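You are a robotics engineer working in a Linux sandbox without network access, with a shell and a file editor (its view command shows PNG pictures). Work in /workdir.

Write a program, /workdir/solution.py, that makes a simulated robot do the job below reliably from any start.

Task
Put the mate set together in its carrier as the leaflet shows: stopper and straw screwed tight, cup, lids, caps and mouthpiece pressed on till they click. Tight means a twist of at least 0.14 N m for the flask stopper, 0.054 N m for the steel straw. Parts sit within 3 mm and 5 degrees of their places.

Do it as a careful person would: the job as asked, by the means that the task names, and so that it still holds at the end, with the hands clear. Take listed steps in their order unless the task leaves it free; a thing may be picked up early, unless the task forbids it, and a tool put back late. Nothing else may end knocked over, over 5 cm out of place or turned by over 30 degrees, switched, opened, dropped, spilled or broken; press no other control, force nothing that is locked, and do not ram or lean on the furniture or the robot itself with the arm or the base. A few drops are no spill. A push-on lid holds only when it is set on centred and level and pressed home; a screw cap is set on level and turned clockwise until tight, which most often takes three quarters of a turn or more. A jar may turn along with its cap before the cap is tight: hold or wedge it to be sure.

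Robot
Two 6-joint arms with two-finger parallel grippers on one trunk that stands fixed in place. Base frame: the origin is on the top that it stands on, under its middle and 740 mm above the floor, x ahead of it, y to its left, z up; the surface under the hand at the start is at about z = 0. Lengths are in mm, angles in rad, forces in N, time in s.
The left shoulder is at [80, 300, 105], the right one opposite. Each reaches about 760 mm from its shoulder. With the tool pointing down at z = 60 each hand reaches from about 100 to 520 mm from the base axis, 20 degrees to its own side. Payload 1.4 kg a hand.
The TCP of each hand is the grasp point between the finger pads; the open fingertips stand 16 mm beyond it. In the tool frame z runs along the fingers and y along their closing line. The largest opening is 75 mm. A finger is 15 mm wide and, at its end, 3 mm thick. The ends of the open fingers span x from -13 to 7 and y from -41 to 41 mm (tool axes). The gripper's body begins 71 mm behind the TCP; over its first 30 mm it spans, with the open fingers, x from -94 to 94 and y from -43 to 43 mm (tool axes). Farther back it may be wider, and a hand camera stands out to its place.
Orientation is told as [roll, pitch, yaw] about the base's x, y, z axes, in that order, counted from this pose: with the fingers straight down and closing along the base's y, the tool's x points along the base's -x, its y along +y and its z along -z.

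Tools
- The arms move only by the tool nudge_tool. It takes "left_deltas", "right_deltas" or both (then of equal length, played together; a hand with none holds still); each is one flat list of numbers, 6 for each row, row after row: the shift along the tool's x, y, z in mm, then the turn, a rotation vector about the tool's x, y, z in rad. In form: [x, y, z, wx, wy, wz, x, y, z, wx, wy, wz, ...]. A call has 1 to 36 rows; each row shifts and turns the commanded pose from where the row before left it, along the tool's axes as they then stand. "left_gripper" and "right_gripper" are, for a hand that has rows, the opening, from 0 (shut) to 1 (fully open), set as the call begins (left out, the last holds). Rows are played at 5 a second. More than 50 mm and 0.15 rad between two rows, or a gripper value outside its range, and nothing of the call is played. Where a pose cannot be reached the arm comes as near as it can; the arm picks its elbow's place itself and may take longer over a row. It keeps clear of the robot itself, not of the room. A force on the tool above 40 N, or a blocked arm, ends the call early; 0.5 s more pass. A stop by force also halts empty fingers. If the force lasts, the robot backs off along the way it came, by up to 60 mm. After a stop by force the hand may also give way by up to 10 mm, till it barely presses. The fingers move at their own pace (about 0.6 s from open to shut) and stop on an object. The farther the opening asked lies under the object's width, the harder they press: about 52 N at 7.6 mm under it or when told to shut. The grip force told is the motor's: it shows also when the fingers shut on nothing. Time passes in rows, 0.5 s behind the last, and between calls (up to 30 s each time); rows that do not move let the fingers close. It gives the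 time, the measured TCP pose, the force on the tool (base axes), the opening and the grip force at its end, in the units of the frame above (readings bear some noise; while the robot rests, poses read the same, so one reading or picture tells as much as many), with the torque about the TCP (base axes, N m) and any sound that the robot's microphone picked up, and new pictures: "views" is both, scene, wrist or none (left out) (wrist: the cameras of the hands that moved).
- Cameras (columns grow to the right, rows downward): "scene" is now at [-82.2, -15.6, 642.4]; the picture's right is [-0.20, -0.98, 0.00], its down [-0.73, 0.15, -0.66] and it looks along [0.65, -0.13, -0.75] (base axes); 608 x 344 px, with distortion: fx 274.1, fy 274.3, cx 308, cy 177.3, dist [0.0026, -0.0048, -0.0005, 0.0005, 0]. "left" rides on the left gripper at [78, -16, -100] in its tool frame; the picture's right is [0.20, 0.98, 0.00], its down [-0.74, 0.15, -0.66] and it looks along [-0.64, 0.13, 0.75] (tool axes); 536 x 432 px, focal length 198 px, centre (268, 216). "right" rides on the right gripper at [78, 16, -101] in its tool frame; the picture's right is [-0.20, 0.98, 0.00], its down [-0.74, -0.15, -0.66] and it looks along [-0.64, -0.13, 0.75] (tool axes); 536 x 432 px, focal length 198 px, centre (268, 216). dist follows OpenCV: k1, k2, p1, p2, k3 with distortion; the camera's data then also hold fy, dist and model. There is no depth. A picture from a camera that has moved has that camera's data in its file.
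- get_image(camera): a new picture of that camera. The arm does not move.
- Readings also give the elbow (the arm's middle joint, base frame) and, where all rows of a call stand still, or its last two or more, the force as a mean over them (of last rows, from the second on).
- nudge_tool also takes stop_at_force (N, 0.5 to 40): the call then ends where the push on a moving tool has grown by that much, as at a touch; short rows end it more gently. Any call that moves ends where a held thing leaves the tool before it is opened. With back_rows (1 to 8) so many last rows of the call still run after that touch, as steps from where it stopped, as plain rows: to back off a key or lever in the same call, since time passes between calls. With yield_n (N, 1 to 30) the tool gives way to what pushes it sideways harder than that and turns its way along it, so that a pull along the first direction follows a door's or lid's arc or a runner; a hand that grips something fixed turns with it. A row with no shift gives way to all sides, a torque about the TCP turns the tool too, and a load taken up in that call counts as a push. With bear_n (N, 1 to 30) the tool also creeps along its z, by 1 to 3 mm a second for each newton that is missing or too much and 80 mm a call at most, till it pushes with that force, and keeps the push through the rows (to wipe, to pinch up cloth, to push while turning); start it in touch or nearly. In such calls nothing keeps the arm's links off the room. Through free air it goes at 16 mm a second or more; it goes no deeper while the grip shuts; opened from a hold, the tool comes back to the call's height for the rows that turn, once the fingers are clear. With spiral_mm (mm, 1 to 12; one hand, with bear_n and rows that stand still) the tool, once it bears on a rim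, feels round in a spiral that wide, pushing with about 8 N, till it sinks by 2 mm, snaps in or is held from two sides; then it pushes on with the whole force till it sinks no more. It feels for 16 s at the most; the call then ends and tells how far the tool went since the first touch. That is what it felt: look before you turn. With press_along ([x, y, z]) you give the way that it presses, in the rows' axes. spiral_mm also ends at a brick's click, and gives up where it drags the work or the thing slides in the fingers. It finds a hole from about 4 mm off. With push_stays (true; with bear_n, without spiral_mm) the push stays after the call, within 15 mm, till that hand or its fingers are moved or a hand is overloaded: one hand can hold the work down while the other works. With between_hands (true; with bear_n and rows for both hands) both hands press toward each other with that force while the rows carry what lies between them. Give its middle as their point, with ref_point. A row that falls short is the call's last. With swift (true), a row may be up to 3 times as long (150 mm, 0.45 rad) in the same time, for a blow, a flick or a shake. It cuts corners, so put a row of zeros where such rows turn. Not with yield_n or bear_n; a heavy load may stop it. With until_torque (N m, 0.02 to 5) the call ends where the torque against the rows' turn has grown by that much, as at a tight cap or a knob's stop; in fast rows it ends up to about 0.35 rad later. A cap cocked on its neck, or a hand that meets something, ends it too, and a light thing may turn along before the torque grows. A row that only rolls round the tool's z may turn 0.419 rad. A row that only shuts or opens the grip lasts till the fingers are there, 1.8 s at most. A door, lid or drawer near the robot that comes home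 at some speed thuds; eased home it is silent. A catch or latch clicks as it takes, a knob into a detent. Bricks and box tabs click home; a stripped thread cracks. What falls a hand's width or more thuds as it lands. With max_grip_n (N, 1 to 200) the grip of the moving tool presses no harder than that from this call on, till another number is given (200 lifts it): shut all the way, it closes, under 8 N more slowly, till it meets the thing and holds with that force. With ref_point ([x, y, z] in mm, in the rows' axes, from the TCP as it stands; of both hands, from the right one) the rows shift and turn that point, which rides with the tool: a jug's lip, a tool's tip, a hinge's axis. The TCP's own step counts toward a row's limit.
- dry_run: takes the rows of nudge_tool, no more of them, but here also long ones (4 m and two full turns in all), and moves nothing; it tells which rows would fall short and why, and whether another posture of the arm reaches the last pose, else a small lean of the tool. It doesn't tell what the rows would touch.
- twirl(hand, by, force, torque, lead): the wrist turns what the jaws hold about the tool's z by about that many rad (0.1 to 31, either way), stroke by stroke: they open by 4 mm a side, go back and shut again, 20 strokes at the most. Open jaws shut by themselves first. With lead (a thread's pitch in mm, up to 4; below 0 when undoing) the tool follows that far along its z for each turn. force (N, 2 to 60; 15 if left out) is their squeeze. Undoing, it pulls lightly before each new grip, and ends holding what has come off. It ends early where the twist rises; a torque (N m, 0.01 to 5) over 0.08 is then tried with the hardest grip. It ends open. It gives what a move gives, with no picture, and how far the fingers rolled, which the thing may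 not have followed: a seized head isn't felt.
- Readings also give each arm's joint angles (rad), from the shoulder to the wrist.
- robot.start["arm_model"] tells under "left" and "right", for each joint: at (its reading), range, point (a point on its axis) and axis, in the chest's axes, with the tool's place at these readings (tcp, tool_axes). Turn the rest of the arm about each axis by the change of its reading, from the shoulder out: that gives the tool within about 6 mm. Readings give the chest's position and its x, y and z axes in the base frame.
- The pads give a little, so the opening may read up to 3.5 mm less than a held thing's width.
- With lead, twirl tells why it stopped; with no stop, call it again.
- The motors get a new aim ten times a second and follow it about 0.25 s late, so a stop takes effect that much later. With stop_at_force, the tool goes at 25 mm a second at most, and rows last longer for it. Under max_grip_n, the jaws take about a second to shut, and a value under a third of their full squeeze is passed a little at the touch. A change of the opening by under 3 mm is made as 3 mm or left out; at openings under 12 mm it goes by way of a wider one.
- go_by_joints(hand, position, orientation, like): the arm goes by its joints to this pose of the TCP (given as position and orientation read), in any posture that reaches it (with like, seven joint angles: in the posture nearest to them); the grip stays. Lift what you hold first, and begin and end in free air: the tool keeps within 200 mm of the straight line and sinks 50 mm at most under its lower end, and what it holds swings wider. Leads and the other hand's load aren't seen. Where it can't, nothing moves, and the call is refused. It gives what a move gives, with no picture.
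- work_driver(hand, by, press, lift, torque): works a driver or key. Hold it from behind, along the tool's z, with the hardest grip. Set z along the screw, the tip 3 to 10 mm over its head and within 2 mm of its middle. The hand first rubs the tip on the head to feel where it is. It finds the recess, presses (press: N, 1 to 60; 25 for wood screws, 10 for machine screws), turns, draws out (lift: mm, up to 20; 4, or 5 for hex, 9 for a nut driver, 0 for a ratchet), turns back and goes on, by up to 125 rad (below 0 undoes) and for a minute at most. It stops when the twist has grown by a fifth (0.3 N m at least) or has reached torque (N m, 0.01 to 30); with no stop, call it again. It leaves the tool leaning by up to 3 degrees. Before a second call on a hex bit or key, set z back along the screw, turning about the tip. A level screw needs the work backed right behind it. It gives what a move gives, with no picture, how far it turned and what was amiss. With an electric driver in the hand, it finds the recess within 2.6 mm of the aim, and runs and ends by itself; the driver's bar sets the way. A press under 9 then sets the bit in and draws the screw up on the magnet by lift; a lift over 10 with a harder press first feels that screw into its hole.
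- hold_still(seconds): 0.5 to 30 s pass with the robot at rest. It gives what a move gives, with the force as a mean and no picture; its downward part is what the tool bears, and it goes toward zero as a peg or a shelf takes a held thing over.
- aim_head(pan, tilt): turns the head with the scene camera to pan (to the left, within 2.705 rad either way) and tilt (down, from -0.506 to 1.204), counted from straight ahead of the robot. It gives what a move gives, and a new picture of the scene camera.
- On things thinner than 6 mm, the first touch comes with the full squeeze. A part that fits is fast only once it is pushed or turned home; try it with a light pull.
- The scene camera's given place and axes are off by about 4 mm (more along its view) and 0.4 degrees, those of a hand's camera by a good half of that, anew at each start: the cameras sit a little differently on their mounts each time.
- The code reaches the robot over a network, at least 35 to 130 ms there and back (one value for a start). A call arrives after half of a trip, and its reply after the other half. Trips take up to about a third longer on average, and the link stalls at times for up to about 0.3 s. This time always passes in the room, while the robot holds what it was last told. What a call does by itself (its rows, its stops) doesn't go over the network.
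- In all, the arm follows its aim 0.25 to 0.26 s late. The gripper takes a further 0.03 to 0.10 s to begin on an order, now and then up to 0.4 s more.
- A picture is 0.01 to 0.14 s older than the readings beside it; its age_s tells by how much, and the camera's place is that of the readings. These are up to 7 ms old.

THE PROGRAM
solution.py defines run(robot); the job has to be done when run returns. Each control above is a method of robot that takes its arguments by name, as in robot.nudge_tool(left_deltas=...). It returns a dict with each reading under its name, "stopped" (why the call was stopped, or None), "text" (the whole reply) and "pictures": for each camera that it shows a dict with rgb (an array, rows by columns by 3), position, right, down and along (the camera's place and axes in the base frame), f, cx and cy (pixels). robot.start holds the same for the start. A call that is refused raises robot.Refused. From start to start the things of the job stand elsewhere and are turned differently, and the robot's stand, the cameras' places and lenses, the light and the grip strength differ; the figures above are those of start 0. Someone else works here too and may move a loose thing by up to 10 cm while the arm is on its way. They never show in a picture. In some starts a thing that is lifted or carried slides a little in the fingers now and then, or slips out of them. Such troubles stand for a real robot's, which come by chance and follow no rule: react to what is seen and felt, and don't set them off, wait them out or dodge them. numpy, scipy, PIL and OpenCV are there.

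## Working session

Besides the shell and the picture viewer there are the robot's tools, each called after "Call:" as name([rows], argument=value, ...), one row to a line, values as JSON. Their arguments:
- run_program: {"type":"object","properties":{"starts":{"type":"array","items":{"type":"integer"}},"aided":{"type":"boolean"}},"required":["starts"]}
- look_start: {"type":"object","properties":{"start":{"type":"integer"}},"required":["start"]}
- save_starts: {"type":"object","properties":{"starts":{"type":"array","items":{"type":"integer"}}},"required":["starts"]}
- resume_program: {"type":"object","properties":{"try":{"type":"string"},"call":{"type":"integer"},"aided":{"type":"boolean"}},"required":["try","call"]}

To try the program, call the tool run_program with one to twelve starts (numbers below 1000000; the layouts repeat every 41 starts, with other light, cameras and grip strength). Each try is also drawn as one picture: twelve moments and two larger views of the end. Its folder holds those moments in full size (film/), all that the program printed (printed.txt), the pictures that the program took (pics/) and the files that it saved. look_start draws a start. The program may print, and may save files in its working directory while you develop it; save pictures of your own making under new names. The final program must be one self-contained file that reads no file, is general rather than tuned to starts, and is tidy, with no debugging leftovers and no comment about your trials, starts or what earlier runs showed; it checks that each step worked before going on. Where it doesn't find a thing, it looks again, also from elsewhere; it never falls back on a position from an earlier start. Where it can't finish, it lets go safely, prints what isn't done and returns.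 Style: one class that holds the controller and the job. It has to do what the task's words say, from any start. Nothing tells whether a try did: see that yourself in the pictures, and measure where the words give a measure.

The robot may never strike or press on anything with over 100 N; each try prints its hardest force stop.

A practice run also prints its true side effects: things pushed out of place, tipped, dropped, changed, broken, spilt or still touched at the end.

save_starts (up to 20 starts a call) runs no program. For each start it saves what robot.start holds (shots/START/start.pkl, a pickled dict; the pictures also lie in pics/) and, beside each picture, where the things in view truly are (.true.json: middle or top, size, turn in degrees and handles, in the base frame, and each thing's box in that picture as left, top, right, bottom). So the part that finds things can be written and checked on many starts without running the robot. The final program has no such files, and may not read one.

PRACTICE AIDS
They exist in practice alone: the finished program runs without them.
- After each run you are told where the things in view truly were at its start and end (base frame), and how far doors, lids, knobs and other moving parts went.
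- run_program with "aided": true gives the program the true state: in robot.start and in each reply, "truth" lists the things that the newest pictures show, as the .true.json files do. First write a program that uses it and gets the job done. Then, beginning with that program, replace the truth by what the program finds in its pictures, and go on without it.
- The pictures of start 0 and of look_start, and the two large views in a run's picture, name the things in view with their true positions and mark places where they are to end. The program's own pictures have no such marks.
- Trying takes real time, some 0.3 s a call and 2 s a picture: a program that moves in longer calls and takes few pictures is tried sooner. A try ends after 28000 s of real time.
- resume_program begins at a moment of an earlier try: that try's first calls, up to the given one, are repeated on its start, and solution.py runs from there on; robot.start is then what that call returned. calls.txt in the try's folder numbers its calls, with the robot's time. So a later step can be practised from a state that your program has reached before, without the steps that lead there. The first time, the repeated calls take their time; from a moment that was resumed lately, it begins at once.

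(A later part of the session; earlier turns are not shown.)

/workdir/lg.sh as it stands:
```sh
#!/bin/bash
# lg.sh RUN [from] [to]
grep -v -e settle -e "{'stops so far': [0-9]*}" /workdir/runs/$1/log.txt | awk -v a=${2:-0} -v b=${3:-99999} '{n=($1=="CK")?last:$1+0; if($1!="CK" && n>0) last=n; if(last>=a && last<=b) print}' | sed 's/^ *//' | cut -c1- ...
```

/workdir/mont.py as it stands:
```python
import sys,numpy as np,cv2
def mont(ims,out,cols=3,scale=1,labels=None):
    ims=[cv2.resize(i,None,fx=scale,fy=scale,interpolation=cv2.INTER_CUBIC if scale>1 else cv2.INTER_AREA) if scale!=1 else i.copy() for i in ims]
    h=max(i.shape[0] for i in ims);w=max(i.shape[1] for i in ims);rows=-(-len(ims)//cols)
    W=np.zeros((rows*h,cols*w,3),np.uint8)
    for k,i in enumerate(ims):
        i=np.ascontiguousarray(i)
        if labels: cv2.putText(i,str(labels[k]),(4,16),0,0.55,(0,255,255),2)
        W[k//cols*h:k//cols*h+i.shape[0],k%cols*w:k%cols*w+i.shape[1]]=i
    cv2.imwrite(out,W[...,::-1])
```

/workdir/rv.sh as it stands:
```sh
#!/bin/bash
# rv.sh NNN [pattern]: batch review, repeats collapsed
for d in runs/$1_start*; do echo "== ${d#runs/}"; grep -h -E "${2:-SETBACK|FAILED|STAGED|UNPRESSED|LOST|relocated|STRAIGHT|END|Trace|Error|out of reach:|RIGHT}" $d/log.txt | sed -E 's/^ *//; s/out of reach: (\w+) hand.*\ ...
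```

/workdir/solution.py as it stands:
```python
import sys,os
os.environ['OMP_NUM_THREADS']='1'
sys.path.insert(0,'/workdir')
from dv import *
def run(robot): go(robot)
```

Call:
run_program(starts=[624,618,312,442,626,627,628,629,630,631,632,633], aided=true)

```text
start 624: the program ran to its end; ended at 2055 s after 901 calls; force stops 0; side effects: none; picture: runs/057_start624/film.png
truly, at the start (base frame, mm): mate carrier middle [279.0, -69.0, 37.0], turned 4.0 degrees; red flask middle [533.0, 65.0, 93.0], turned -115.0 degrees; yerba tin middle [408.0, 236.0, 50.0], turned -62.0 degrees; wooden mate cup middle [636.0, -511.0, 44.0], turned 38.0 degrees; straw filter middle [263.0, -274.0, 26.0], turned -156.0 degrees; flask stopper middle [371.0, -259.0, 16.0], turned -10.0 degrees; steel flask cup middle [311.0, 64.0, 27.0], turned -27.0 degrees; green pouring lid middle [196.0, 320.0, 21.0], turned 100.0 degrees; green spout cap middle [593.0, 181.0, 9.0], turned 29.0 degrees; yellow pouring lid middle [160.0, -226.0, 21.0], turned -145.0 degrees; yellow spout cap middle [393.0, -321.0, 9.0], turned -71.0 degrees; steel straw middle [365.0, -495.0, 72.0], turned -91.0 degrees; blue mouthpiece middle [364.0, -545.0, 42.0], turned -91.0 degrees; leaflet middle [615.0, -228.0, 133.0], turned -90.0 degrees; straw holder middle [365.0, -495.0, 20.0], turned -1.0 degrees
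truly, at the end (base frame, mm): mate carrier middle [279.0, -69.0, 37.0], turned 4.0 degrees; red flask middle [155.0, -79.0, 107.0], turned -175.0 degrees; yerba tin middle [233.0, -72.0, 64.0], turned -107.0 degrees; sugar tin middle [302.0, -67.0, 53.0], turned 160.0 degrees; wooden mate cup middle [371.0, -63.0, 58.0], turned 1.0 degrees; steel flask cup middle [155.0, -79.0, 198.0], turned -60.0 degrees; green pouring lid middle [233.0, -72.0, 128.0], turned -79.0 degrees; green spout cap middle [233.0, -72.0, 145.0], turned -70.0 degrees; yellow pouring lid middle [302.0, -67.0, 106.0], turned -91.0 degrees; yellow spout cap middle [302.0, -67.0, 123.0], turned -24.0 degrees; steel straw middle [424.0, -58.0, 122.0], turned -17.0 degrees; blue mouthpiece middle [424.0, -58.0, 185.0], turned -19.0 degrees
Setback: the sugar tin is not where it was.
The mate set is put together.

start 618: the program ran to its end; ended at 2044 s after 885 calls; force stops 0; side effects: none; picture: runs/057_start618/film.png
truly, at the start (base frame, mm): mate carrier middle [198.0, 5.0, 37.0], turned -101.0 degrees; red flask middle [377.0, 179.0, 93.0], turned -144.0 degrees; yerba tin middle [476.0, 186.0, 50.0], turned 151.0 degrees; sugar tin middle [607.0, -330.0, 39.0], turned -83.0 degrees; wooden mate cup middle [354.0, -86.0, 44.0], turned -97.0 degrees; straw filter middle [461.0, -186.0, 26.0], turned -174.0 degrees; flask stopper middle [469.0, -135.0, 16.0], turned -109.0 degrees; steel flask cup middle [373.0, 413.0, 27.0], turned 161.0 degrees; green pouring lid middle [547.0, 366.0, 21.0], turned 98.0 degrees; green spout cap middle [371.0, 97.0, 9.0], turned 152.0 degrees; yellow pouring lid middle [551.0, -508.0, 21.0], turned -58.0 degrees;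 yellow spout cap middle [421.0, -437.0, 9.0], turned 142.0 degrees; steel straw middle [361.0, -218.0, 72.0], turned -67.0 degrees; blue mouthpiece middle [380.0, -264.0, 42.0], turned -67.0 degrees; straw holder middle [361.0, -218.0, 20.0], turned 23.0 degrees; leaflet middle [663.0, 26.0, 133.0], turned -85.0 degrees
truly, at the end (base frame, mm): mate carrier middle [198.0, 5.0, 37.0], turned -101.0 degrees; red flask middle [222.0, 127.0, 107.0], turned -174.0 degrees; yerba tin middle [206.0, 49.0, 64.0], turned 49.0 degrees; sugar tin middle [193.0, -20.0, 53.0], turned -16.0 degrees; wooden mate cup middle [181.0, -86.0, 58.0], turned -72.0 degrees; straw filter middle [169.0, -139.0, 40.0], turned -103.0 degrees; steel flask cup middle [222.0, 127.0, 198.0], turned 94.0 degrees; green pouring lid middle [206.0, 49.0, 128.0], turned 7.0 degrees; green spout cap middle [206.0, 49.0, 145.0], turned 167.0 degrees; yellow pouring lid middle [193.0, -20.0, 106.0], turned 28.0 degrees; yellow spout cap middle [193.0, -20.0, 123.0], turned -133.0 degrees; steel straw middle [169.0, -139.0, 122.0], turned -5.0 degrees; blue mouthpiece middle [169.0, -139.0, 185.0], turned -19.0 degrees
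Setback: a thing was moved.
The mate set is put together.

start 312: the program ran to its end; ended at 2125 s after 924 calls; force stops 0; side effects: none; picture: runs/057_start312/film.png
truly, at the start (base frame, mm): mate carrier middle [271.0, -66.0, 37.0], turned 100.0 degrees; red flask middle [645.0, 270.0, 93.0], turned -60.0 degrees; yerba tin middle [601.0, 431.0, 50.0], turned 138.0 degrees; sugar tin middle [554.0, -505.0, 39.0], turned -83.0 degrees; wooden mate cup middle [420.0, -87.0, 44.0], turned 95.0 degrees; straw filter middle [398.0, -480.0, 26.0], turned 97.0 degrees; flask stopper middle [395.0, -1.0, 16.0], turned 68.0 degrees; steel flask cup middle [239.0, 191.0, 27.0], turned -172.0 degrees; green pouring lid middle [497.0, 426.0, 21.0], turned -99.0 degrees; green spout cap middle [348.0, 288.0, 9.0], turned -27.0 degrees; yellow pouring lid middle [440.0, -202.0, 21.0], turned -139.0 degrees; yellow spout cap middle [536.0, -406.0, 9.0], turned 150.0 degrees; steel straw middle [421.0, -374.0, 72.0], turned -73.0 degrees; blue mouthpiece middle [436.0, -422.0, 42.0], turned -73.0 degrees; straw holder middle [421.0, -374.0, 20.0], turned 17.0 degrees; leaflet middle [632.0, -63.0, 133.0], turned -100.0 degrees
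truly, at the end (base frame, mm): mate carrier middle [271.0, -66.0, 37.0], turned 100.0 degrees; red flask middle [292.0, -188.0, 107.0], turned -127.0 degrees; yerba tin middle [279.0, -111.0, 64.0], turned 63.0 degrees; sugar tin middle [266.0, -43.0, 53.0], turned -9.0 degrees; wooden mate cup middle [254.0, 24.0, 58.0], turned -179.0 degrees; straw filter middle [245.0, 78.0, 40.0], turned -80.0 degrees; steel flask cup middle [292.0, -188.0, 198.0], turned 156.0 degrees; green pouring lid middle [279.0, -111.0, 128.0], turned -177.0 degrees; green spout cap middle [279.0, -111.0, 145.0], turned -86.0 degrees; yellow pouring lid middle [266.0, -43.0, 106.0], turned -113.0 degrees; yellow spout cap middle [266.0, -43.0, 123.0], turned -147.0 degrees; steel straw middle [245.0, 78.0, 122.0], turned 12.0 degrees; blue mouthpiece middle [245.0, 78.0, 185.0], turned 6.0 degrees
The mate set is put together.

start 442: the program ran to its end; ended at 2174 s after 955 calls; force stops 0; side effects: none; picture: runs/057_start442/film.png
truly, at the start (base frame, mm): mate carrier middle [251.0, -238.0, 37.0], turned 99.0 degrees; red flask middle [340.0, 117.0, 93.0], turned 14.0 degrees; yerba tin middle [417.0, -41.0, 50.0], turned -151.0 degrees; sugar tin middle [444.0, -648.0, 39.0], turned -86.0 degrees; wooden mate cup middle [394.0, -285.0, 44.0], turned -176.0 degrees; straw filter middle [213.0, -503.0, 26.0], turned 11.0 degrees; flask stopper middle [481.0, 85.0, 16.0], turned -141.0 degrees; steel flask cup middle [458.0, -176.0, 27.0], turned -23.0 degrees; green pouring lid middle [498.0, 183.0, 21.0], turned 41.0 degrees; green spout cap middle [430.0, 29.0, 9.0], turned 1.0 degrees; yellow pouring lid middle [477.0, -294.0, 21.0], turned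 31.0 degrees; yellow spout cap middle [346.0, -494.0, 9.0], turned 64.0 degrees; steel straw middle [447.0, -447.0, 72.0], turned -107.0 degrees; blue mouthpiece middle [433.0, -495.0, 42.0], turned -107.0 degrees; straw holder middle [447.0, -447.0, 20.0], turned -17.0 degrees
truly, at the end (base frame, mm): mate carrier middle [251.0, -238.0, 37.0], turned 99.0 degrees; red flask middle [269.0, -361.0, 107.0], turned -39.0 degrees; yerba tin middle [258.0, -284.0, 64.0], turned 139.0 degrees; sugar tin middle [247.0, -216.0, 53.0], turned -43.0 degrees; wooden mate cup middle [237.0, -148.0, 58.0], turned -93.0 degrees; straw filter middle [229.0, -94.0, 40.0], turned 97.0 degrees; steel flask cup middle [269.0, -361.0, 198.0], turned -57.0 degrees; green pouring lid middle [258.0, -284.0, 128.0], turned -16.0 degrees; green spout cap middle [258.0, -284.0, 145.0], turned -71.0 degrees; yellow pouring lid middle [247.0, -216.0, 106.0], turned 89.0 degrees; yellow spout cap middle [247.0, -216.0, 123.0], turned 100.0 degrees; steel straw middle [229.0, -94.0, 122.0], turned -15.0 degrees; blue mouthpiece middle [229.0, -94.0, 185.0], turned -23.0 degrees
Setback: the flask slipped out of the fingers.
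The mate set is put together.

start 626: the program ran to its end; ended at 2042 s after 888 calls; force stops 0; side effects: none; picture: runs/057_start626/film.png
truly, at the start (base frame, mm): mate carrier middle [314.0, -202.0, 37.0], turned -90.0 degrees; red flask middle [155.0, 1.0, 93.0], turned 39.0 degrees; yerba tin middle [463.0, 44.0, 50.0], turned 167.0 degrees; sugar tin middle [309.0, -669.0, 39.0], turned -19.0 degrees; wooden mate cup middle [502.0, -494.0, 44.0], turned -152.0 degrees; straw filter middle [217.0, -229.0, 26.0], turned 100.0 degrees; flask stopper middle [477.0, -185.0, 16.0], turned 29.0 degrees; steel flask cup middle [237.0, 137.0, 27.0], turned 89.0 degrees; green pouring lid middle [408.0, 303.0, 21.0], turned -127.0 degrees; green spout cap middle [381.0, 93.0, 9.0], turned 160.0 degrees; yellow spout cap middle [308.0, -436.0, 9.0], turned -81.0 degrees; steel straw middle [382.0, -523.0, 72.0], turned -77.0 degrees; blue mouthpiece middle [394.0, -572.0, 42.0], turned -77.0 degrees; straw holder middle [382.0, -523.0, 20.0], turned 13.0 degrees
truly, at the end (base frame, mm): mate carrier middle [314.0, -202.0, 37.0], turned -90.0 degrees; red flask middle [313.0, -78.0, 107.0], turned 33.0 degrees; yerba tin middle [314.0, -156.0, 64.0], turned 140.0 degrees; sugar tin middle [315.0, -226.0, 53.0], turned 52.0 degrees; wooden mate cup middle [315.0, -294.0, 58.0], turned -82.0 degrees; straw filter middle [314.0, -348.0, 40.0], turned 88.0 degrees; steel flask cup middle [313.0, -78.0, 198.0], turned 58.0 degrees; green pouring lid middle [314.0, -156.0, 128.0], turned 167.0 degrees; green spout cap middle [314.0, -156.0, 145.0], turned 173.0 degrees; yellow pouring lid middle [315.0, -226.0, 106.0], turned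 -13.0 degrees; yellow spout cap middle [315.0, -226.0, 123.0], turned -13.0 degrees; steel straw middle [314.0, -348.0, 122.0], turned -22.0 degrees; blue mouthpiece middle [314.0, -348.0, 185.0], turned -48.0 degrees
Setback: the fingers missed the yellow lid.
The mate set is put together.

start 627: the program ran to its end; ended at 2855 s after 1279 calls; force stops 0; side effects: none; picture: runs/057_start627/film.png
truly, at the start (base frame, mm): mate carrier middle [213.0, -226.0, 37.0], turned 75.0 degrees; red flask middle [424.0, 34.0, 93.0], turned 41.0 degrees; yerba tin middle [259.0, 23.0, 50.0], turned 109.0 degrees; sugar tin middle [370.0, -109.0, 39.0], turned 112.0 degrees; wooden mate cup middle [239.0, -468.0, 44.0], turned 70.0 degrees; straw filter middle [398.0, -171.0, 26.0], turned 120.0 degrees; flask stopper middle [447.0, 265.0, 16.0], turned 23.0 degrees; steel flask cup middle [531.0, 173.0, 27.0], turned 179.0 degrees; green pouring lid middle [415.0, 168.0, 21.0], turned 36.0 degrees; green spout cap middle [349.0, 54.0, 9.0], turned 179.0 degrees; yellow pouring lid middle [474.0, -197.0, 21.0], turned 141.0 degrees; yellow spout cap middle [499.0, -394.0, 9.0], turned -64.0 degrees; steel straw middle [388.0, -492.0, 72.0], turned -96.0 degrees; blue mouthpiece middle [383.0, -542.0, 42.0], turned -96.0 degrees; straw holder middle [388.0, -492.0, 20.0], turned -6.0 degrees
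truly, at the end (base frame, mm): mate carrier middle [213.0, -226.0, 37.0], turned 75.0 degrees; red flask middle [181.0, -346.0, 107.0], turned -35.0 degrees; yerba tin middle [201.0, -270.0, 64.0], turned 87.0 degrees; sugar tin middle [218.0, -203.0, 53.0], turned 76.0 degrees; wooden mate cup middle [236.0, -136.0, 58.0], turned 132.0 degrees; straw filter middle [250.0, -85.0, 40.0], turned 74.0 degrees; steel flask cup middle [181.0, -346.0, 198.0], turned 101.0 degrees; green pouring lid middle [201.0, -270.0, 128.0], turned -20.0 degrees; green spout cap middle [201.0, -270.0, 145.0], turned 128.0 degrees; yellow pouring lid middle [218.0, -203.0, 106.0], turned 107.0 degrees; yellow spout cap middle [218.0, -203.0, 123.0], turned -18.0 degrees; steel straw middle [250.0, -85.0, 122.0], turned 16.0 degrees; blue mouthpiece middle [250.0, -85.0, 185.0], turned -12.0 degrees
The mate set is put together.

start 628: the program ran to its end; ended at 2678 s after 1219 calls; force stops 0; side effects: none; picture: runs/057_start628/film.png
truly, at the start (base frame, mm): mate carrier middle [262.0, -106.0, 37.0], turned 86.0 degrees; red flask middle [218.0, 199.0, 93.0], turned -132.0 degrees; yerba tin middle [380.0, 206.0, 50.0], turned 5.0 degrees; sugar tin middle [525.0, -360.0, 39.0], turned 41.0 degrees; wooden mate cup middle [493.0, -151.0, 44.0], turned -157.0 degrees; straw filter middle [377.0, -20.0, 26.0], turned 65.0 degrees; flask stopper middle [390.0, 326.0, 16.0], turned -52.0 degrees; steel flask cup middle [507.0, 133.0, 27.0], turned -147.0 degrees; green pouring lid middle [517.0, 392.0, 21.0], turned -162.0 degrees; green spout cap middle [534.0, 225.0, 9.0], turned -25.0 degrees; yellow pouring lid middle [490.0, -6.0, 21.0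], turned -110.0 degrees; yellow spout cap middle [405.0, -454.0, 9.0], turned 37.0 degrees; steel straw middle [431.0, -294.0, 72.0], turned -77.0 degrees; blue mouthpiece middle [425.0, -339.0, 42.0], turned -92.0 degrees; straw holder middle [427.0, -289.0, 20.0], turned -2.0 degrees; leaflet middle [670.0, 4.0, 133.0], turned -92.0 degrees
truly, at the end (base frame, mm): mate carrier middle [262.0, -106.0, 37.0], turned 86.0 degrees; red flask middle [253.0, -231.0, 107.0], turned 137.0 degrees; yerba tin middle [257.0, -151.0, 64.0], turned -22.0 degrees; sugar tin middle [263.0, -82.0, 53.0], turned 84.0 degrees; wooden mate cup middle [268.0, -15.0, 58.0], turned -122.0 degrees; straw filter middle [272.0, 39.0, 40.0], turned 86.0 degrees; steel flask cup middle [253.0, -231.0, 198.0], turned -173.0 degrees; green pouring lid middle [257.0, -151.0, 128.0], turned 109.0 degrees; green spout cap middle [257.0, -151.0, 145.0], turned -83.0 degrees; yellow pouring lid middle [263.0, -82.0, 106.0], turned -137.0 degrees; yellow spout cap middle [263.0, -82.0, 123.0], turned 109.0 degrees; steel straw middle [272.0, 39.0, 122.0], turned 82.0 degrees; blue mouthpiece middle [272.0, 39.0, 185.0], turned -26.0 degrees
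Setback: the straw does not show in the fingers.
The mate set is put together.

start 629: the program ran to its end; ended at 2039 s after 896 calls; force stops 0; side effects: none; picture: runs/057_start629/film.png
truly, at the start (base frame, mm): mate carrier middle [257.0, 10.0, 37.0], turned -7.0 degrees; red flask middle [428.0, 316.0, 93.0], turned 109.0 degrees; yerba tin middle [302.0, 343.0, 50.0], turned 23.0 degrees; wooden mate cup middle [542.0, -443.0, 44.0], turned -142.0 degrees; straw filter middle [406.0, -416.0, 26.0], turned 112.0 degrees; flask stopper middle [496.0, 161.0, 16.0], turned 164.0 degrees; steel flask cup middle [296.0, 236.0, 27.0], turned -143.0 degrees; green pouring lid middle [246.0, 485.0, 21.0], turned 107.0 degrees; green spout cap middle [454.0, 235.0, 9.0], turned -38.0 degrees; yellow pouring lid middle [491.0, -155.0, 21.0], turned 3.0 degrees; yellow spout cap middle [201.0, -249.0, 9.0], turned -26.0 degrees; steel straw middle [475.0, -280.0, 72.0], turned -76.0 degrees; blue mouthpiece middle [488.0, -329.0, 42.0], turned -76.0 degrees; straw holder middle [475.0, -280.0, 20.0], turned 14.0 degrees; leaflet middle [661.0, 19.0, 133.0], turned -90.0 degrees
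truly, at the end (base frame, mm): mate carrier middle [257.0, 10.0, 37.0], turned -7.0 degrees; red flask middle [133.0, 25.0, 107.0], turned 11.0 degrees; yerba tin middle [211.0, 15.0, 64.0], turned -48.0 degrees; sugar tin middle [280.0, 7.0, 53.0], turned 58.0 degrees; wooden mate cup middle [348.0, 0.0, 58.0], turned -102.0 degrees; steel flask cup middle [133.0, 25.0, 198.0], turned 158.0 degrees; green pouring lid middle [211.0, 15.0, 128.0], turned 12.0 degrees; green spout cap middle [211.0, 15.0, 145.0], turned -147.0 degrees; yellow pouring lid middle [280.0, 7.0, 106.0], turned 5.0 degrees; yellow spout cap middle [280.0, 7.0, 123.0], turned 43.0 degrees; steel straw middle [401.0, -7.0, 122.0], turned -4.0 degrees; blue mouthpiece middle [401.0, -7.0, 185.0], turned -31.0 degrees
Setback: the fingers missed the stopper.
The mate set is put together.

start 630: the program ran to its end; ended at 1953 s after 869 calls; force stops 0; side effects: none; picture: runs/057_start630/film.png
truly, at the start (base frame, mm): mate carrier middle [291.0, 29.0, 37.0], turned -82.0 degrees; red flask middle [453.0, 94.0, 93.0], turned 62.0 degrees; yerba tin middle [468.0, 398.0, 50.0], turned -57.0 degrees; sugar tin middle [633.0, -425.0, 39.0], turned 151.0 degrees; wooden mate cup middle [513.0, -320.0, 44.0], turned -174.0 degrees; straw filter middle [259.0, -337.0, 26.0], turned 94.0 degrees; flask stopper middle [405.0, 295.0, 16.0], turned -149.0 degrees; steel flask cup middle [426.0, -69.0, 27.0], turned -97.0 degrees; green pouring lid middle [259.0, 330.0, 21.0], turned 155.0 degrees; green spout cap middle [475.0, 195.0, 9.0], turned 18.0 degrees; yellow pouring lid middle [526.0, -27.0, 21.0], turned 105.0 degrees; yellow spout cap middle [504.0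, -427.0, 9.0], turned -151.0 degrees; steel straw middle [401.0, -297.0, 72.0], turned -74.0 degrees; blue mouthpiece middle [415.0, -345.0, 42.0], turned -75.0 degrees; straw holder middle [402.0, -297.0, 20.0], turned 15.0 degrees; leaflet middle [681.0, 35.0, 133.0], turned -90.0 degrees
truly, at the end (base frame, mm): mate carrier middle [291.0, 29.0, 37.0], turned -82.0 degrees; red flask middle [273.0, 151.0, 107.0], turned 51.0 degrees; yerba tin middle [283.0, 74.0, 64.0], turned -116.0 degrees; sugar tin middle [295.0, 5.0, 53.0], turned -156.0 degrees; wooden mate cup middle [304.0, -62.0, 58.0], turned -70.0 degrees; straw filter middle [311.0, -115.0, 40.0], turned 98.0 degrees; steel flask cup middle [273.0, 151.0, 198.0], turned -64.0 degrees; green pouring lid middle [283.0, 74.0, 128.0], turned 90.0 degrees; green spout cap middle [283.0, 74.0, 145.0], turned -24.0 degrees; yellow pouring lid middle [295.0, 5.0, 106.0], turned 115.0 degrees; yellow spout cap middle [295.0, 5.0, 123.0], turned -71.0 degrees; steel straw middle [311.0, -115.0, 122.0], turned -28.0 degrees; blue mouthpiece middle [311.0, -115.0, 185.0], turned -33.0 degrees
The mate set is put together.

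start 631: the program ran to its end; ended at 1906 s after 856 calls; force stops 0; side effects: none; picture: runs/057_start631/film.png
truly, at the start (base frame, mm): mate carrier middle [202.0, 40.0, 37.0], turned -87.0 degrees; red flask middle [418.0, 436.0, 93.0], turned 22.0 degrees; yerba tin middle [198.0, 602.0, 50.0], turned -179.0 degrees; sugar tin middle [288.0, -281.0, 39.0], turned -60.0 degrees; wooden mate cup middle [381.0, 5.0, 44.0], turned 99.0 degrees; straw filter middle [570.0, -201.0, 26.0], turned 97.0 degrees; flask stopper middle [450.0, 128.0, 16.0], turned -157.0 degrees; steel flask cup middle [242.0, 508.0, 27.0], turned -162.0 degrees; green pouring lid middle [412.0, 534.0, 21.0], turned -86.0 degrees; green spout cap middle [372.0, 263.0, 9.0], turned 35.0 degrees; yellow pouring lid middle [513.0, -153.0, 21.0], turned -86.0 degrees; yellow spout cap middle [459.0, -245.0, 9.0], turned -170.0 degrees; steel straw middle [348.0, -122.0, 72.0], turned -95.0 degrees; blue mouthpiece middle [343.0, -172.0, 42.0], turned -95.0 degrees; straw holder middle [348.0, -122.0, 20.0], turned -5.0 degrees; leaflet middle [609.0, 161.0, 133.0], turned -91.0 degrees
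truly, at the end (base frame, mm): mate carrier middle [202.0, 40.0, 37.0], turned -87.0 degrees; red flask middle [195.0, 165.0, 107.0], turned -47.0 degrees; yerba tin middle [200.0, 86.0, 64.0], turned 59.0 degrees; sugar tin middle [203.0, 16.0, 53.0], turned 13.0 degrees; wooden mate cup middle [208.0, -51.0, 58.0], turned 74.0 degrees; straw filter middle [211.0, -105.0, 40.0], turned 90.0 degrees; steel flask cup middle [195.0, 165.0, 198.0], turned 105.0 degrees; green pouring lid middle [200.0, 86.0, 128.0], turned 178.0 degrees; green spout cap middle [200.0, 86.0, 145.0], turned -14.0 degrees; yellow pouring lid middle [203.0, 16.0, 106.0], turned -38.0 degrees; yellow spout cap middle [203.0, 16.0, 123.0], turned -113.0 degrees; steel straw middle [211.0, -105.0, 122.0], turned -56.0 degrees; blue mouthpiece middle [211.0, -105.0, 185.0], turned -67.0 degrees
Setback: the fingers missed the green lid.
The mate set is put together.

start 632: the program ran to its end; ended at 1970 s after 880 calls; force stops 0; side effects: none; picture: runs/057_start632/film.png
truly, at the start (base frame, mm): mate carrier middle [205.0, -50.0, 37.0], turned 84.0 degrees; red flask middle [340.0, 28.0, 93.0], turned -16.0 degrees; yerba tin middle [412.0, 397.0, 50.0], turned 136.0 degrees; sugar tin middle [231.0, -493.0, 39.0], turned 0.0 degrees; wooden mate cup middle [172.0, -339.0, 44.0], turned -38.0 degrees; straw filter middle [372.0, -553.0, 26.0], turned 33.0 degrees; flask stopper middle [373.0, -153.0, 16.0], turned 73.0 degrees; steel flask cup middle [342.0, -307.0, 27.0], turned 11.0 degrees; green pouring lid middle [408.0, 240.0, 21.0], turned 12.0 degrees; green spout cap middle [455.0, 90.0, 9.0], turned 62.0 degrees; yellow pouring lid middle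 [345.0, -492.0, 21.0], turned -93.0 degrees; yellow spout cap middle [540.0, -516.0, 9.0], turned 70.0 degrees; steel straw middle [466.0, -366.0, 72.0], turned -81.0 degrees; blue mouthpiece middle [474.0, -416.0, 42.0], turned -81.0 degrees; straw holder middle [466.0, -366.0, 20.0], turned 9.0 degrees
truly, at the end (base frame, mm): mate carrier middle [205.0, -50.0, 37.0], turned 84.0 degrees; red flask middle [191.0, -173.0, 107.0], turned -51.0 degrees; yerba tin middle [200.0, -95.0, 64.0], turned 50.0 degrees; sugar tin middle [209.0, -26.0, 53.0], turned 109.0 degrees; wooden mate cup middle [216.0, 41.0, 58.0], turned 124.0 degrees; straw filter middle [221.0, 95.0, 40.0], turned 83.0 degrees; steel flask cup middle [191.0, -173.0, 198.0], turned 57.0 degrees; green pouring lid middle [200.0, -95.0, 128.0], turned -49.0 degrees; green spout cap middle [200.0, -95.0, 145.0], turned 8.0 degrees; yellow pouring lid middle [209.0, -26.0, 106.0], turned 1.0 degrees; yellow spout cap middle [209.0, -26.0, 123.0], turned 156.0 degrees; steel straw middle [221.0, 95.0, 122.0], turned 33.0 degrees; blue mouthpiece middle [221.0, 95.0, 185.0], turned 0.0 degrees
The mate set is put together.

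start 633: the program ran to its end; ended at 1881 s after 837 calls; force stops 0; side effects: none; picture: runs/057_start633/film.png
truly, at the start (base frame, mm): mate carrier middle [309.0, 3.0, 37.0], turned -162.0 degrees; red flask middle [247.0, 164.0, 93.0], turned 134.0 degrees; yerba tin middle [522.0, 467.0, 50.0], turned -87.0 degrees; sugar tin middle [422.0, -354.0, 39.0], turned 155.0 degrees; wooden mate cup middle [405.0, 243.0, 44.0], turned -7.0 degrees; straw filter middle [474.0, -293.0, 26.0], turned 106.0 degrees; steel flask cup middle [263.0, 378.0, 27.0], turned 81.0 degrees; green pouring lid middle [439.0, 376.0, 21.0], turned -22.0 degrees; green spout cap middle [306.0, 487.0, 9.0], turned 106.0 degrees; yellow pouring lid middle [260.0, -167.0, 21.0], turned -124.0 degrees; steel straw middle [405.0, -200.0, 72.0], turned -83.0 degrees; blue mouthpiece middle [411.0, -250.0, 42.0], turned -83.0 degrees; straw holder middle [405.0, -200.0, 20.0], turned 7.0 degrees; leaflet middle [623.0, 6.0, 133.0], turned -87.0 degrees
truly, at the end (base frame, mm): mate carrier middle [309.0, 3.0, 37.0], turned -162.0 degrees; red flask middle [427.0, 40.0, 107.0], turned 111.0 degrees; yerba tin middle [352.0, 18.0, 64.0], turned -141.0 degrees; sugar tin middle [286.0, -4.0, 53.0], turned -145.0 degrees; wooden mate cup middle [221.0, -25.0, 58.0], turned -16.0 degrees; straw filter middle [170.0, -41.0, 40.0], turned -165.0 degrees; steel flask cup middle [427.0, 40.0, 198.0], turned 2.0 degrees; green pouring lid middle [352.0, 18.0, 128.0], turned -32.0 degrees; green spout cap middle [352.0, 18.0, 145.0], turned 63.0 degrees; yellow pouring lid middle [286.0, -4.0, 106.0], turned -105.0 degrees; yellow spout cap middle [286.0,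 -4.0, 123.0], turned -43.0 degrees; steel straw middle [170.0, -41.0, 122.0], turned -12.0 degrees; blue mouthpiece middle [170.0, -41.0, 185.0], turned -25.0 degrees
The mate set is put together.
```

```bash
cd /workdir; cp job.py solution.py; ./rv.sh 057 "SETBACK|FAILED|STAGED|UNPRESSED|LOST|relocated|STRAIGHT|SEARCH|Trace|Error|unshown"; for s in 627 628; do grep "^CK" runs/057_start$s/log.txt | sed 's/CK //; s/ call / /; s/ [0-9]*s wait.*//' | tr '\n' ';'; echo; done
```

```text
== 057_start312
27 SEARCH filter filter yaw 97 z 0 tilt 0 xy [398.0, -480.0]
917 STRAIGHT? straw yaw 12 z 58 tilt 0 xy [245.0, 78.0]
== 057_start442
27 SEARCH filter filter yaw 11 z 0 tilt 0 xy [213.0, -503.0]
150 LOST flask flask yaw 11 z 0 tilt 0 xy [337.0, 110.0]
150 SETBACK flask : the flask slipped out of the fingers | flask:12
151 relocated flask by 0 flask yaw 11 z 0 tilt 0 xy [337.0, 110.0] [345.77 123.12]
158 SEARCH flask flask yaw 11 z 0 tilt 0 xy [337.0, 110.0]
164 relocated flask by 1 flask yaw 11 z 0 tilt 0 xy [337.0, 110.0] [338.4 108.8]
947 STRAIGHT? straw yaw -15 z 58 tilt 0 xy [229.0, -94.0]
== 057_start618
27 SEARCH filter filter yaw -174 z 0 tilt 0 xy [461.0, -186.0]
198 relocated stopper by 77 stopper yaw -107 z 0 tilt 0 xy [528.0, -190.0] [ 525.74 -186.78]
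198 SETBACK filter : a thing was moved | 
301 SEARCH yellow lid yellow lid yaw -58 z 0 tilt 0 xy [551.0, -508.0]
877 STRAIGHT? straw yaw -5 z 58 tilt 0 xy [169.0, -139.0]
== 057_start624
25 SEARCH filter filter yaw -156 z 0 tilt 0 xy [263.0, -274.0]
34 SETBACK sugar tin : the sugar tin is not where it was | sugar tin:85
41 SEARCH sugar tin sugar tin yaw 31 z 0 tilt 0 xy [171.0, -407.0]
47 relocated sugar tin by 79 sugar tin yaw 31 z 0 tilt 0 xy [171.0, -407.0] [ 176.78 -407.18]
892 STRAIGHT? straw yaw -17 z 58 tilt 0 xy [424.0, -58.0]
== 057_start626
27 SEARCH filter filter yaw 100 z 0 tilt 0 xy [217.0, -229.0]
563 SETBACK yellow lid : the fingers missed the yellow lid | yellow lid:67
570 SEARCH yellow lid yellow lid yaw -132 z 0 tilt 0 xy [379.0, -818.0]
576 relocated yellow lid by 70 yellow lid yaw -132 z 0 tilt 0 xy [379.0, -818.0] [ 385.26 -819.85]
880 STRAIGHT? straw yaw -22 z 58 tilt 0 xy [314.0, -348.0]
== 057_start627
27 SEARCH filter filter yaw 120 z 0 tilt 0 xy [398.0, -171.0]
61 STAGED yellow cap
256 SEARCH holder holder yaw -6 z 0 tilt 0 xy [388.0, -492.0]
1271 STRAIGHT? straw yaw 16 z 58 tilt 0 xy [250.0, -85.0]
== 057_start628
27 SEARCH filter filter yaw 65 z 0 tilt 0 xy [377.0, -20.0]
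279 unshown straw
279 SETBACK straw : the straw does not show in the fingers | 
431 FAILED set_down the straw does not go into its place
534 FAILED set_down the straw does not go into its place
555 SEARCH straw straw yaw -33 z -2 tilt 90 xy [374.0, 10.0]
579 relocated straw by 1 straw yaw -33 z -2 tilt 90 xy [374.0, 10.0] [410.36  62.  ]
612 SEARCH straw straw yaw 135 z -1 tilt 90 xy [337.0, 138.0]
618 relocated straw by 3 straw yaw 135 z -1 tilt 90 xy [337.0, 138.0] [292.12  94.64]
1212 STRAIGHT? straw yaw 82 z 58 tilt 0 xy [272.0, 39.0]
== 057_start629
27 SEARCH filter filter yaw 112 z 0 tilt 0 xy [406.0, -416.0]
560 SETBACK stopper : the fingers missed the stopper | filter:6 green lid:7 green cap:8 yellow lid:7 straw:6 mouthpiece:7 holder:7
887 STRAIGHT? straw yaw -4 z 58 tilt 0 xy [401.0, -7.0]
== 057_start630
27 SEARCH filter filter yaw 94 z 0 tilt 0 xy [259.0, -337.0]
861 STRAIGHT? straw yaw -28 z 58 tilt 0 xy [311.0, -115.0]
== 057_start631
27 SEARCH filter filter yaw 97 z 0 tilt 0 xy [570.0, -201.0]
611 SETBACK green lid : the fingers missed the green lid | green lid:85
617 SEARCH green lid green lid yaw -81 z 0 tilt 0 xy [334.0, 562.0]
623 relocated green lid by 84 green lid yaw -81 z 0 tilt 0 xy [334.0, 562.0] [334.64 562.64]
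847 STRAIGHT? straw yaw -56 z 58 tilt 0 xy [211.0, -105.0]
== 057_start632
27 SEARCH filter filter yaw 33 z 0 tilt 0 xy [372.0, -553.0]
261 unshown mate cup
264 unshown mate cup
873 STRAIGHT? straw yaw 33 z 58 tilt 0 xy [221.0, 95.0]
(+1 repeats)
== 057_start633
27 SEARCH filter filter yaw 106 z 0 tilt 0 xy [474.0, -293.0]
829 STRAIGHT? straw yaw -12 z 58 tilt 0 xy [170.0, -41.0]
survey 33;stage 61;sugar tin 101;yerba tin 140;flask 188;filter 248;mate cup 315;straw 458;stopper 897;yellow lid 958;green lid 1011;steel cup 1090;mouthpiece 1129;yellow cap 1182;green cap 1271;end 1279;
survey 34;sugar tin 74;yerba tin 126;flask 164;filter 224;mate cup 262;recover 550;straw 744;stopper 933;yellow lid 975;green lid 1022;steel cup 1071;mouthpiece 1123;yellow cap 1163;green cap 1212;end 1219;
```

```bash
cd /workdir && W=150 ./lg.sh 057_start628 262 345 | head -32; echo ======; W=130 ./lg.sh 057_start627 458 897 | grep -v "stroke -\|push 0 " | awk 'NR<12 || NR%5==0' | head -34; echo ======; W=140 ./lg.sh 057_start629 500 600 | grep -v "push 0 " | tail -22; python vz.py 057_start628 262 330 straw 6 90
```

```text
262 mate cup DONE off [ 0.1  0.4 -0.8] lean 0.3 true [-0. -1.] dz 0.0 tilt 0
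CK mate cup call 262 794s wait 632 cpu 71 t 619 rss 335
262 ASSEMBLE straw
263 plan right merit 12.5 [ 427.94 -296.58   92.77    0.03    0.4 ] [273.52  33.33 142.92   1.41   0.4 ] filter 0.1s
279 unshown straw
279 SETBACK straw : the straw does not show in the fingers |  | missed {'mouthpiece'}
284 SLIP? straw 0 moved [-0.9  0.1 -0.7] turn 1.4 err [ 1.2  0.4 -1.3] lean 7.5 true 5
289 SLIP? straw 0 moved [0.2 0.5 0.4] turn 0.3 err [ 1.   1.1 -0.2] lean 6.2 true 3
294 SLIP? straw 0 moved [-0.1  0.  -0.6] turn 0.3 err [ 1.6  1.6 -1. ] lean 6.8 true 3
299 SLIP? straw 0 moved [-0.   0.   0.4] turn 0.0 err [ 1.8  1.6 -0.6] lean 6.8 true 3
301 SLIP? straw 0 moved [ 0.1  0.  -0.1] turn 0.0 err [ 1.7  1.3 -0.3] lean 6.7 true 3
301 straw lined up 2 cams off [-313.5 -181.3  -21.8] lean 6.5 true [ 157. -336.] dz -25.2 tilt 3
305 straw lowered F[-2.  0.  3.] T[-0.03 -0.01  0.  ] op 14.0 g 32 off [-313.5 -180.1  -34.1] lean 6.5 true [ 156. -336.] dz -36.2 tilt 3
306 SLIP? straw 0 moved [-0.3  0.5  0.4] turn 0.1 err [ 1.8  1.8 -0.7] lean 6.7 true 3
309 SLIP? straw 0 moved [-2.  -0.3  0.2] turn 0.3 err [0.6 1.7 0.8] lean 6.8 true 4
314 SLIP? straw 0 moved [-0.2 -0.1  0.4] turn 0.3 err [1.2 1.3 0.5] lean 6.3 true 3
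314 straw lined up 2 cams off [-313.7 -181.1  -18. ] lean 6.1 true [ 157. -336.] dz -22.2 tilt 3
318 straw lowered F[-2.  0.  3.] T[ 0.   -0.01 -0.01] op 14.0 g 32 off [-314.3 -181.8  -25.4] lean 6.0 true [ 158. -336.] dz -28.2 tilt 4
328 SLIP? straw 0 moved [-0.2  0.3 -0.8] turn 0.2 err [ 2.6  1.1 -1.8] lean 6.7 true 4
333 SLIP? straw 0 moved [-0.1 -0.  -0.6] turn 0.0 err [ 2.4  1.  -1.9] lean 6.7 true 4
343 SLIP? straw 0 moved [ 0.1  0.3 -0.5] turn 0.1 err [ 2.5  2.7 -2.7] lean 6.6 true 4
343 straw lined up 2 cams off [-312.2 -180.   -23.1] lean 6.4 true [ 155. -336.] dz -24.2 tilt 4
======
458 straw DONE off [-0.4 -0.1 -0. ] lean 0.6 true [0. 0.] dz -0.2 tilt 0
CK straw call 458 1277s wait 1092 cpu 92 t 1104 rss 333
458 ASSEMBLE stopper
459 plan left merit 14.0 [443.5  267.01  33.25  -0.09   0.5 ] [138.5   35.06  33.15  -1.28   0.5 ] None 1.2s
474 picked F[ 1.  1. -2.] T[ 0.01 -0.03 -0.02] op 36.8 g 33 stopper yaw 23 z 33 tilt 1 xy [446.0, 266.0] pinch [ 0.2 -0.4 21.8]
479 stopper lined up 1 cams off [-376.6   52.9 -178.1] lean 0.4 true [-44. 377.] dz -179.2 tilt 1
483 stopper lowered F[-2.  0.  1.] T[-0.1  -0.06 -0.02] op 36.8 g 33 off [-372.4   54.  -184.5] lean 1.1 true [-43. 373.] dz -185.
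483 stopper delivered off [-372.4   54.  -184.5] lean 1.1 true [-43. 373.] dz -185.2 tilt 0
488 plan right merit 12.6 [139.11  21.24  30.85   1.33   0.7 ] [ 176.85 -344.18  216.92   -0.36    0.7 ] flask 0.1s
507 picked F[-0.  0. -1.] T[ 0.02 -0.01  0.  ] op 36.5 g 33 stopper yaw -46 z 34 tilt 1 xy [139.0, 28.0] pinch [-0.7  0.2 22. ]
523 stopper lined up 2 cams off [ 0.4  0.3 17. ] lean 0.1 true [1. 0.] dz 15.8 tilt 1
552 stroke 0.4 push 8 F[-2.  3.  5.] T[-0.04  0.01  0.1 ] op 36.6 g 32 z 218.6 lean 0.4/0
579 stroke 0.4 push 8 F[-1.  3.  4.] T[-0.08  0.05  0.06] op 36.8 g 34 z 216.6 lean 0.4/0
605 stroke 0.4 push 8 F[-2.  4.  5.] T[-0.2   0.02  0.06] op 36.8 g 32 z 215.1 lean 0.4/0
632 stroke 0.4 push 8 F[-1.  2.  5.] T[0.   0.02 0.08] op 36.6 g 33 z 216.0 lean 0.4/0
659 stroke 0.4 push 8 F[-2.  3.  4.] T[-0.08  0.06  0.1 ] op 36.5 g 32 z 214.5 lean 0.4/0
685 stroke 0.4 push 8 F[-2.  4.  4.] T[-0.09  0.05  0.07] op 36.5 g 32 z 213.1 lean 0.4/0
712 stroke 0.4 push 8 F[-2.  2.  6.] T[-0.08 -0.07  0.07] op 36.5 g 32 z 212.3 lean 0.4/0
739 stroke 0.4 push 8 F[-2.  4.  5.] T[-0.1  -0.08  0.08] op 36.5 g 34 z 212.1 lean 0.4/0
765 stroke 0.4 push 8 F[-2.  3.  4.] T[-0.04 -0.07  0.04] op 36.6 g 33 z 210.4 lean 0.4/0
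794 stroke 0.4 push 24 F[-0.  4. 19.] T[-0.33 -0.19  0.17] op 36.5 g 31 z 193.8 lean 0.4/0
823 stroke 0.4 push 24 F[-3.  4. 19.] T[-0.3  -0.12  0.22] op 36.5 g 32 z 195.2 lean 0.4/0
849 stroke 0.4 push 24 F[-2.  5. 18.] T[-0.37 -0.16  0.3 ] op 36.6 g 32 z 191.9 lean 0.4/0
876 stroke 0.4 push 24 F[-2.  4. 19.] T[-0.22 -0.2   0.27] op 36.6 g 33 z 194.2 lean 0.4/0
CK stopper call 897 2346s wait 2146 cpu 107 t 2052 rss 333
======
504 stroke 1.6 push 3 F[-1.  1.  0.] T[0.04 0.18 0.06] op 36.6 g 31 z 226.4 lean 0.4/0
509 stroke 1.6 push 3 F[-1. -0.  0.] T[0.09 0.08 0.05] op 36.6 g 32 z 222.5 lean 0.4/0
514 stroke 1.6 push 3 F[-2.  1. -1.] T[-0.02 -0.01  0.03] op 36.6 g 32 z 222.6 lean 0.4/0
520 stroke 1.6 push 3 F[-1.  1.  1.] T[-0.04  0.08  0.06] op 36.4 g 31 z 224.7 lean 0.4/0
525 stroke 1.6 push 3 F[-2.  2.  0.] T[-0.12 -0.08  0.08] op 36.6 g 31 z 221.0 lean 0.4/0
530 stroke 1.6 push 3 F[-2.  1.  0.] T[-0.17  0.04  0.05] op 36.6 g 31 z 219.9 lean 0.4/0
536 stroke 1.6 push 3 F[-1.  1. -0.] T[-0.11  0.08  0.06] op 36.7 g 31 z 220.8 lean 0.4/0
541 !! stopped in row 10 (left hand): the torque grew by the amount asked; the commanded pose is now the measured one
542 stroke 1.6 push 3 F[-0.  1.  0.] T[-0.01  0.01 -0.03] op 36.7 g 31 z 218.9 lean 0.4/0
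546 !! stopped in row 9 (left hand): the torque grew by the amount asked; the commanded pose is now the measured one
547 stroke 1.6 push 3 F[0. 0. 0.] T[ 0.12 -0.01  0.  ] op 36.9 g 32 z 219.2 lean 0.4/0
554 stroke 1.6 push 3 F[-0. -1. -0.] T[-0.03  0.1   0.08] op 36.6 g 32 z 219.0 lean 0.4/0
560 SETBACK stopper : the fingers missed the stopper | filter:6 green lid:7 green cap:8 yellow lid:7 straw:6 mouthpiece:7 holder:7 leaflet:1
CK recover call 563 1661s wait 1482 cpu 95 t 1342 rss 335
563 ASSEMBLE stopper
586 !! stopped in row 11 (left hand): the torque grew by the amount asked; the commanded pose is now the measured one
587 stroke 1.6 push 3 F[0. 0. 1.] T[-0.03  0.01 -0.03] op 36.6 g 32 z 219.6 lean 0.4/0
591 !! stopped in row 3 (left hand): the torque grew by the amount asked; the commanded pose is now the measured one
592 stroke 1.6 push 3 F[ 1. -1.  0.] T[-0.12 -0.02 -0.04] op 36.7 g 31 z 219.8 lean 0.4/0
597 !! stopped in row 3 (left hand): the torque grew by the amount asked; the commanded pose is now the measured one
598 stroke 1.6 push 3 F[ 0. -0.  0.] T[-0.03 -0.04  0.02] op 36.6 g 30 z 219.5 lean 0.4/0
```

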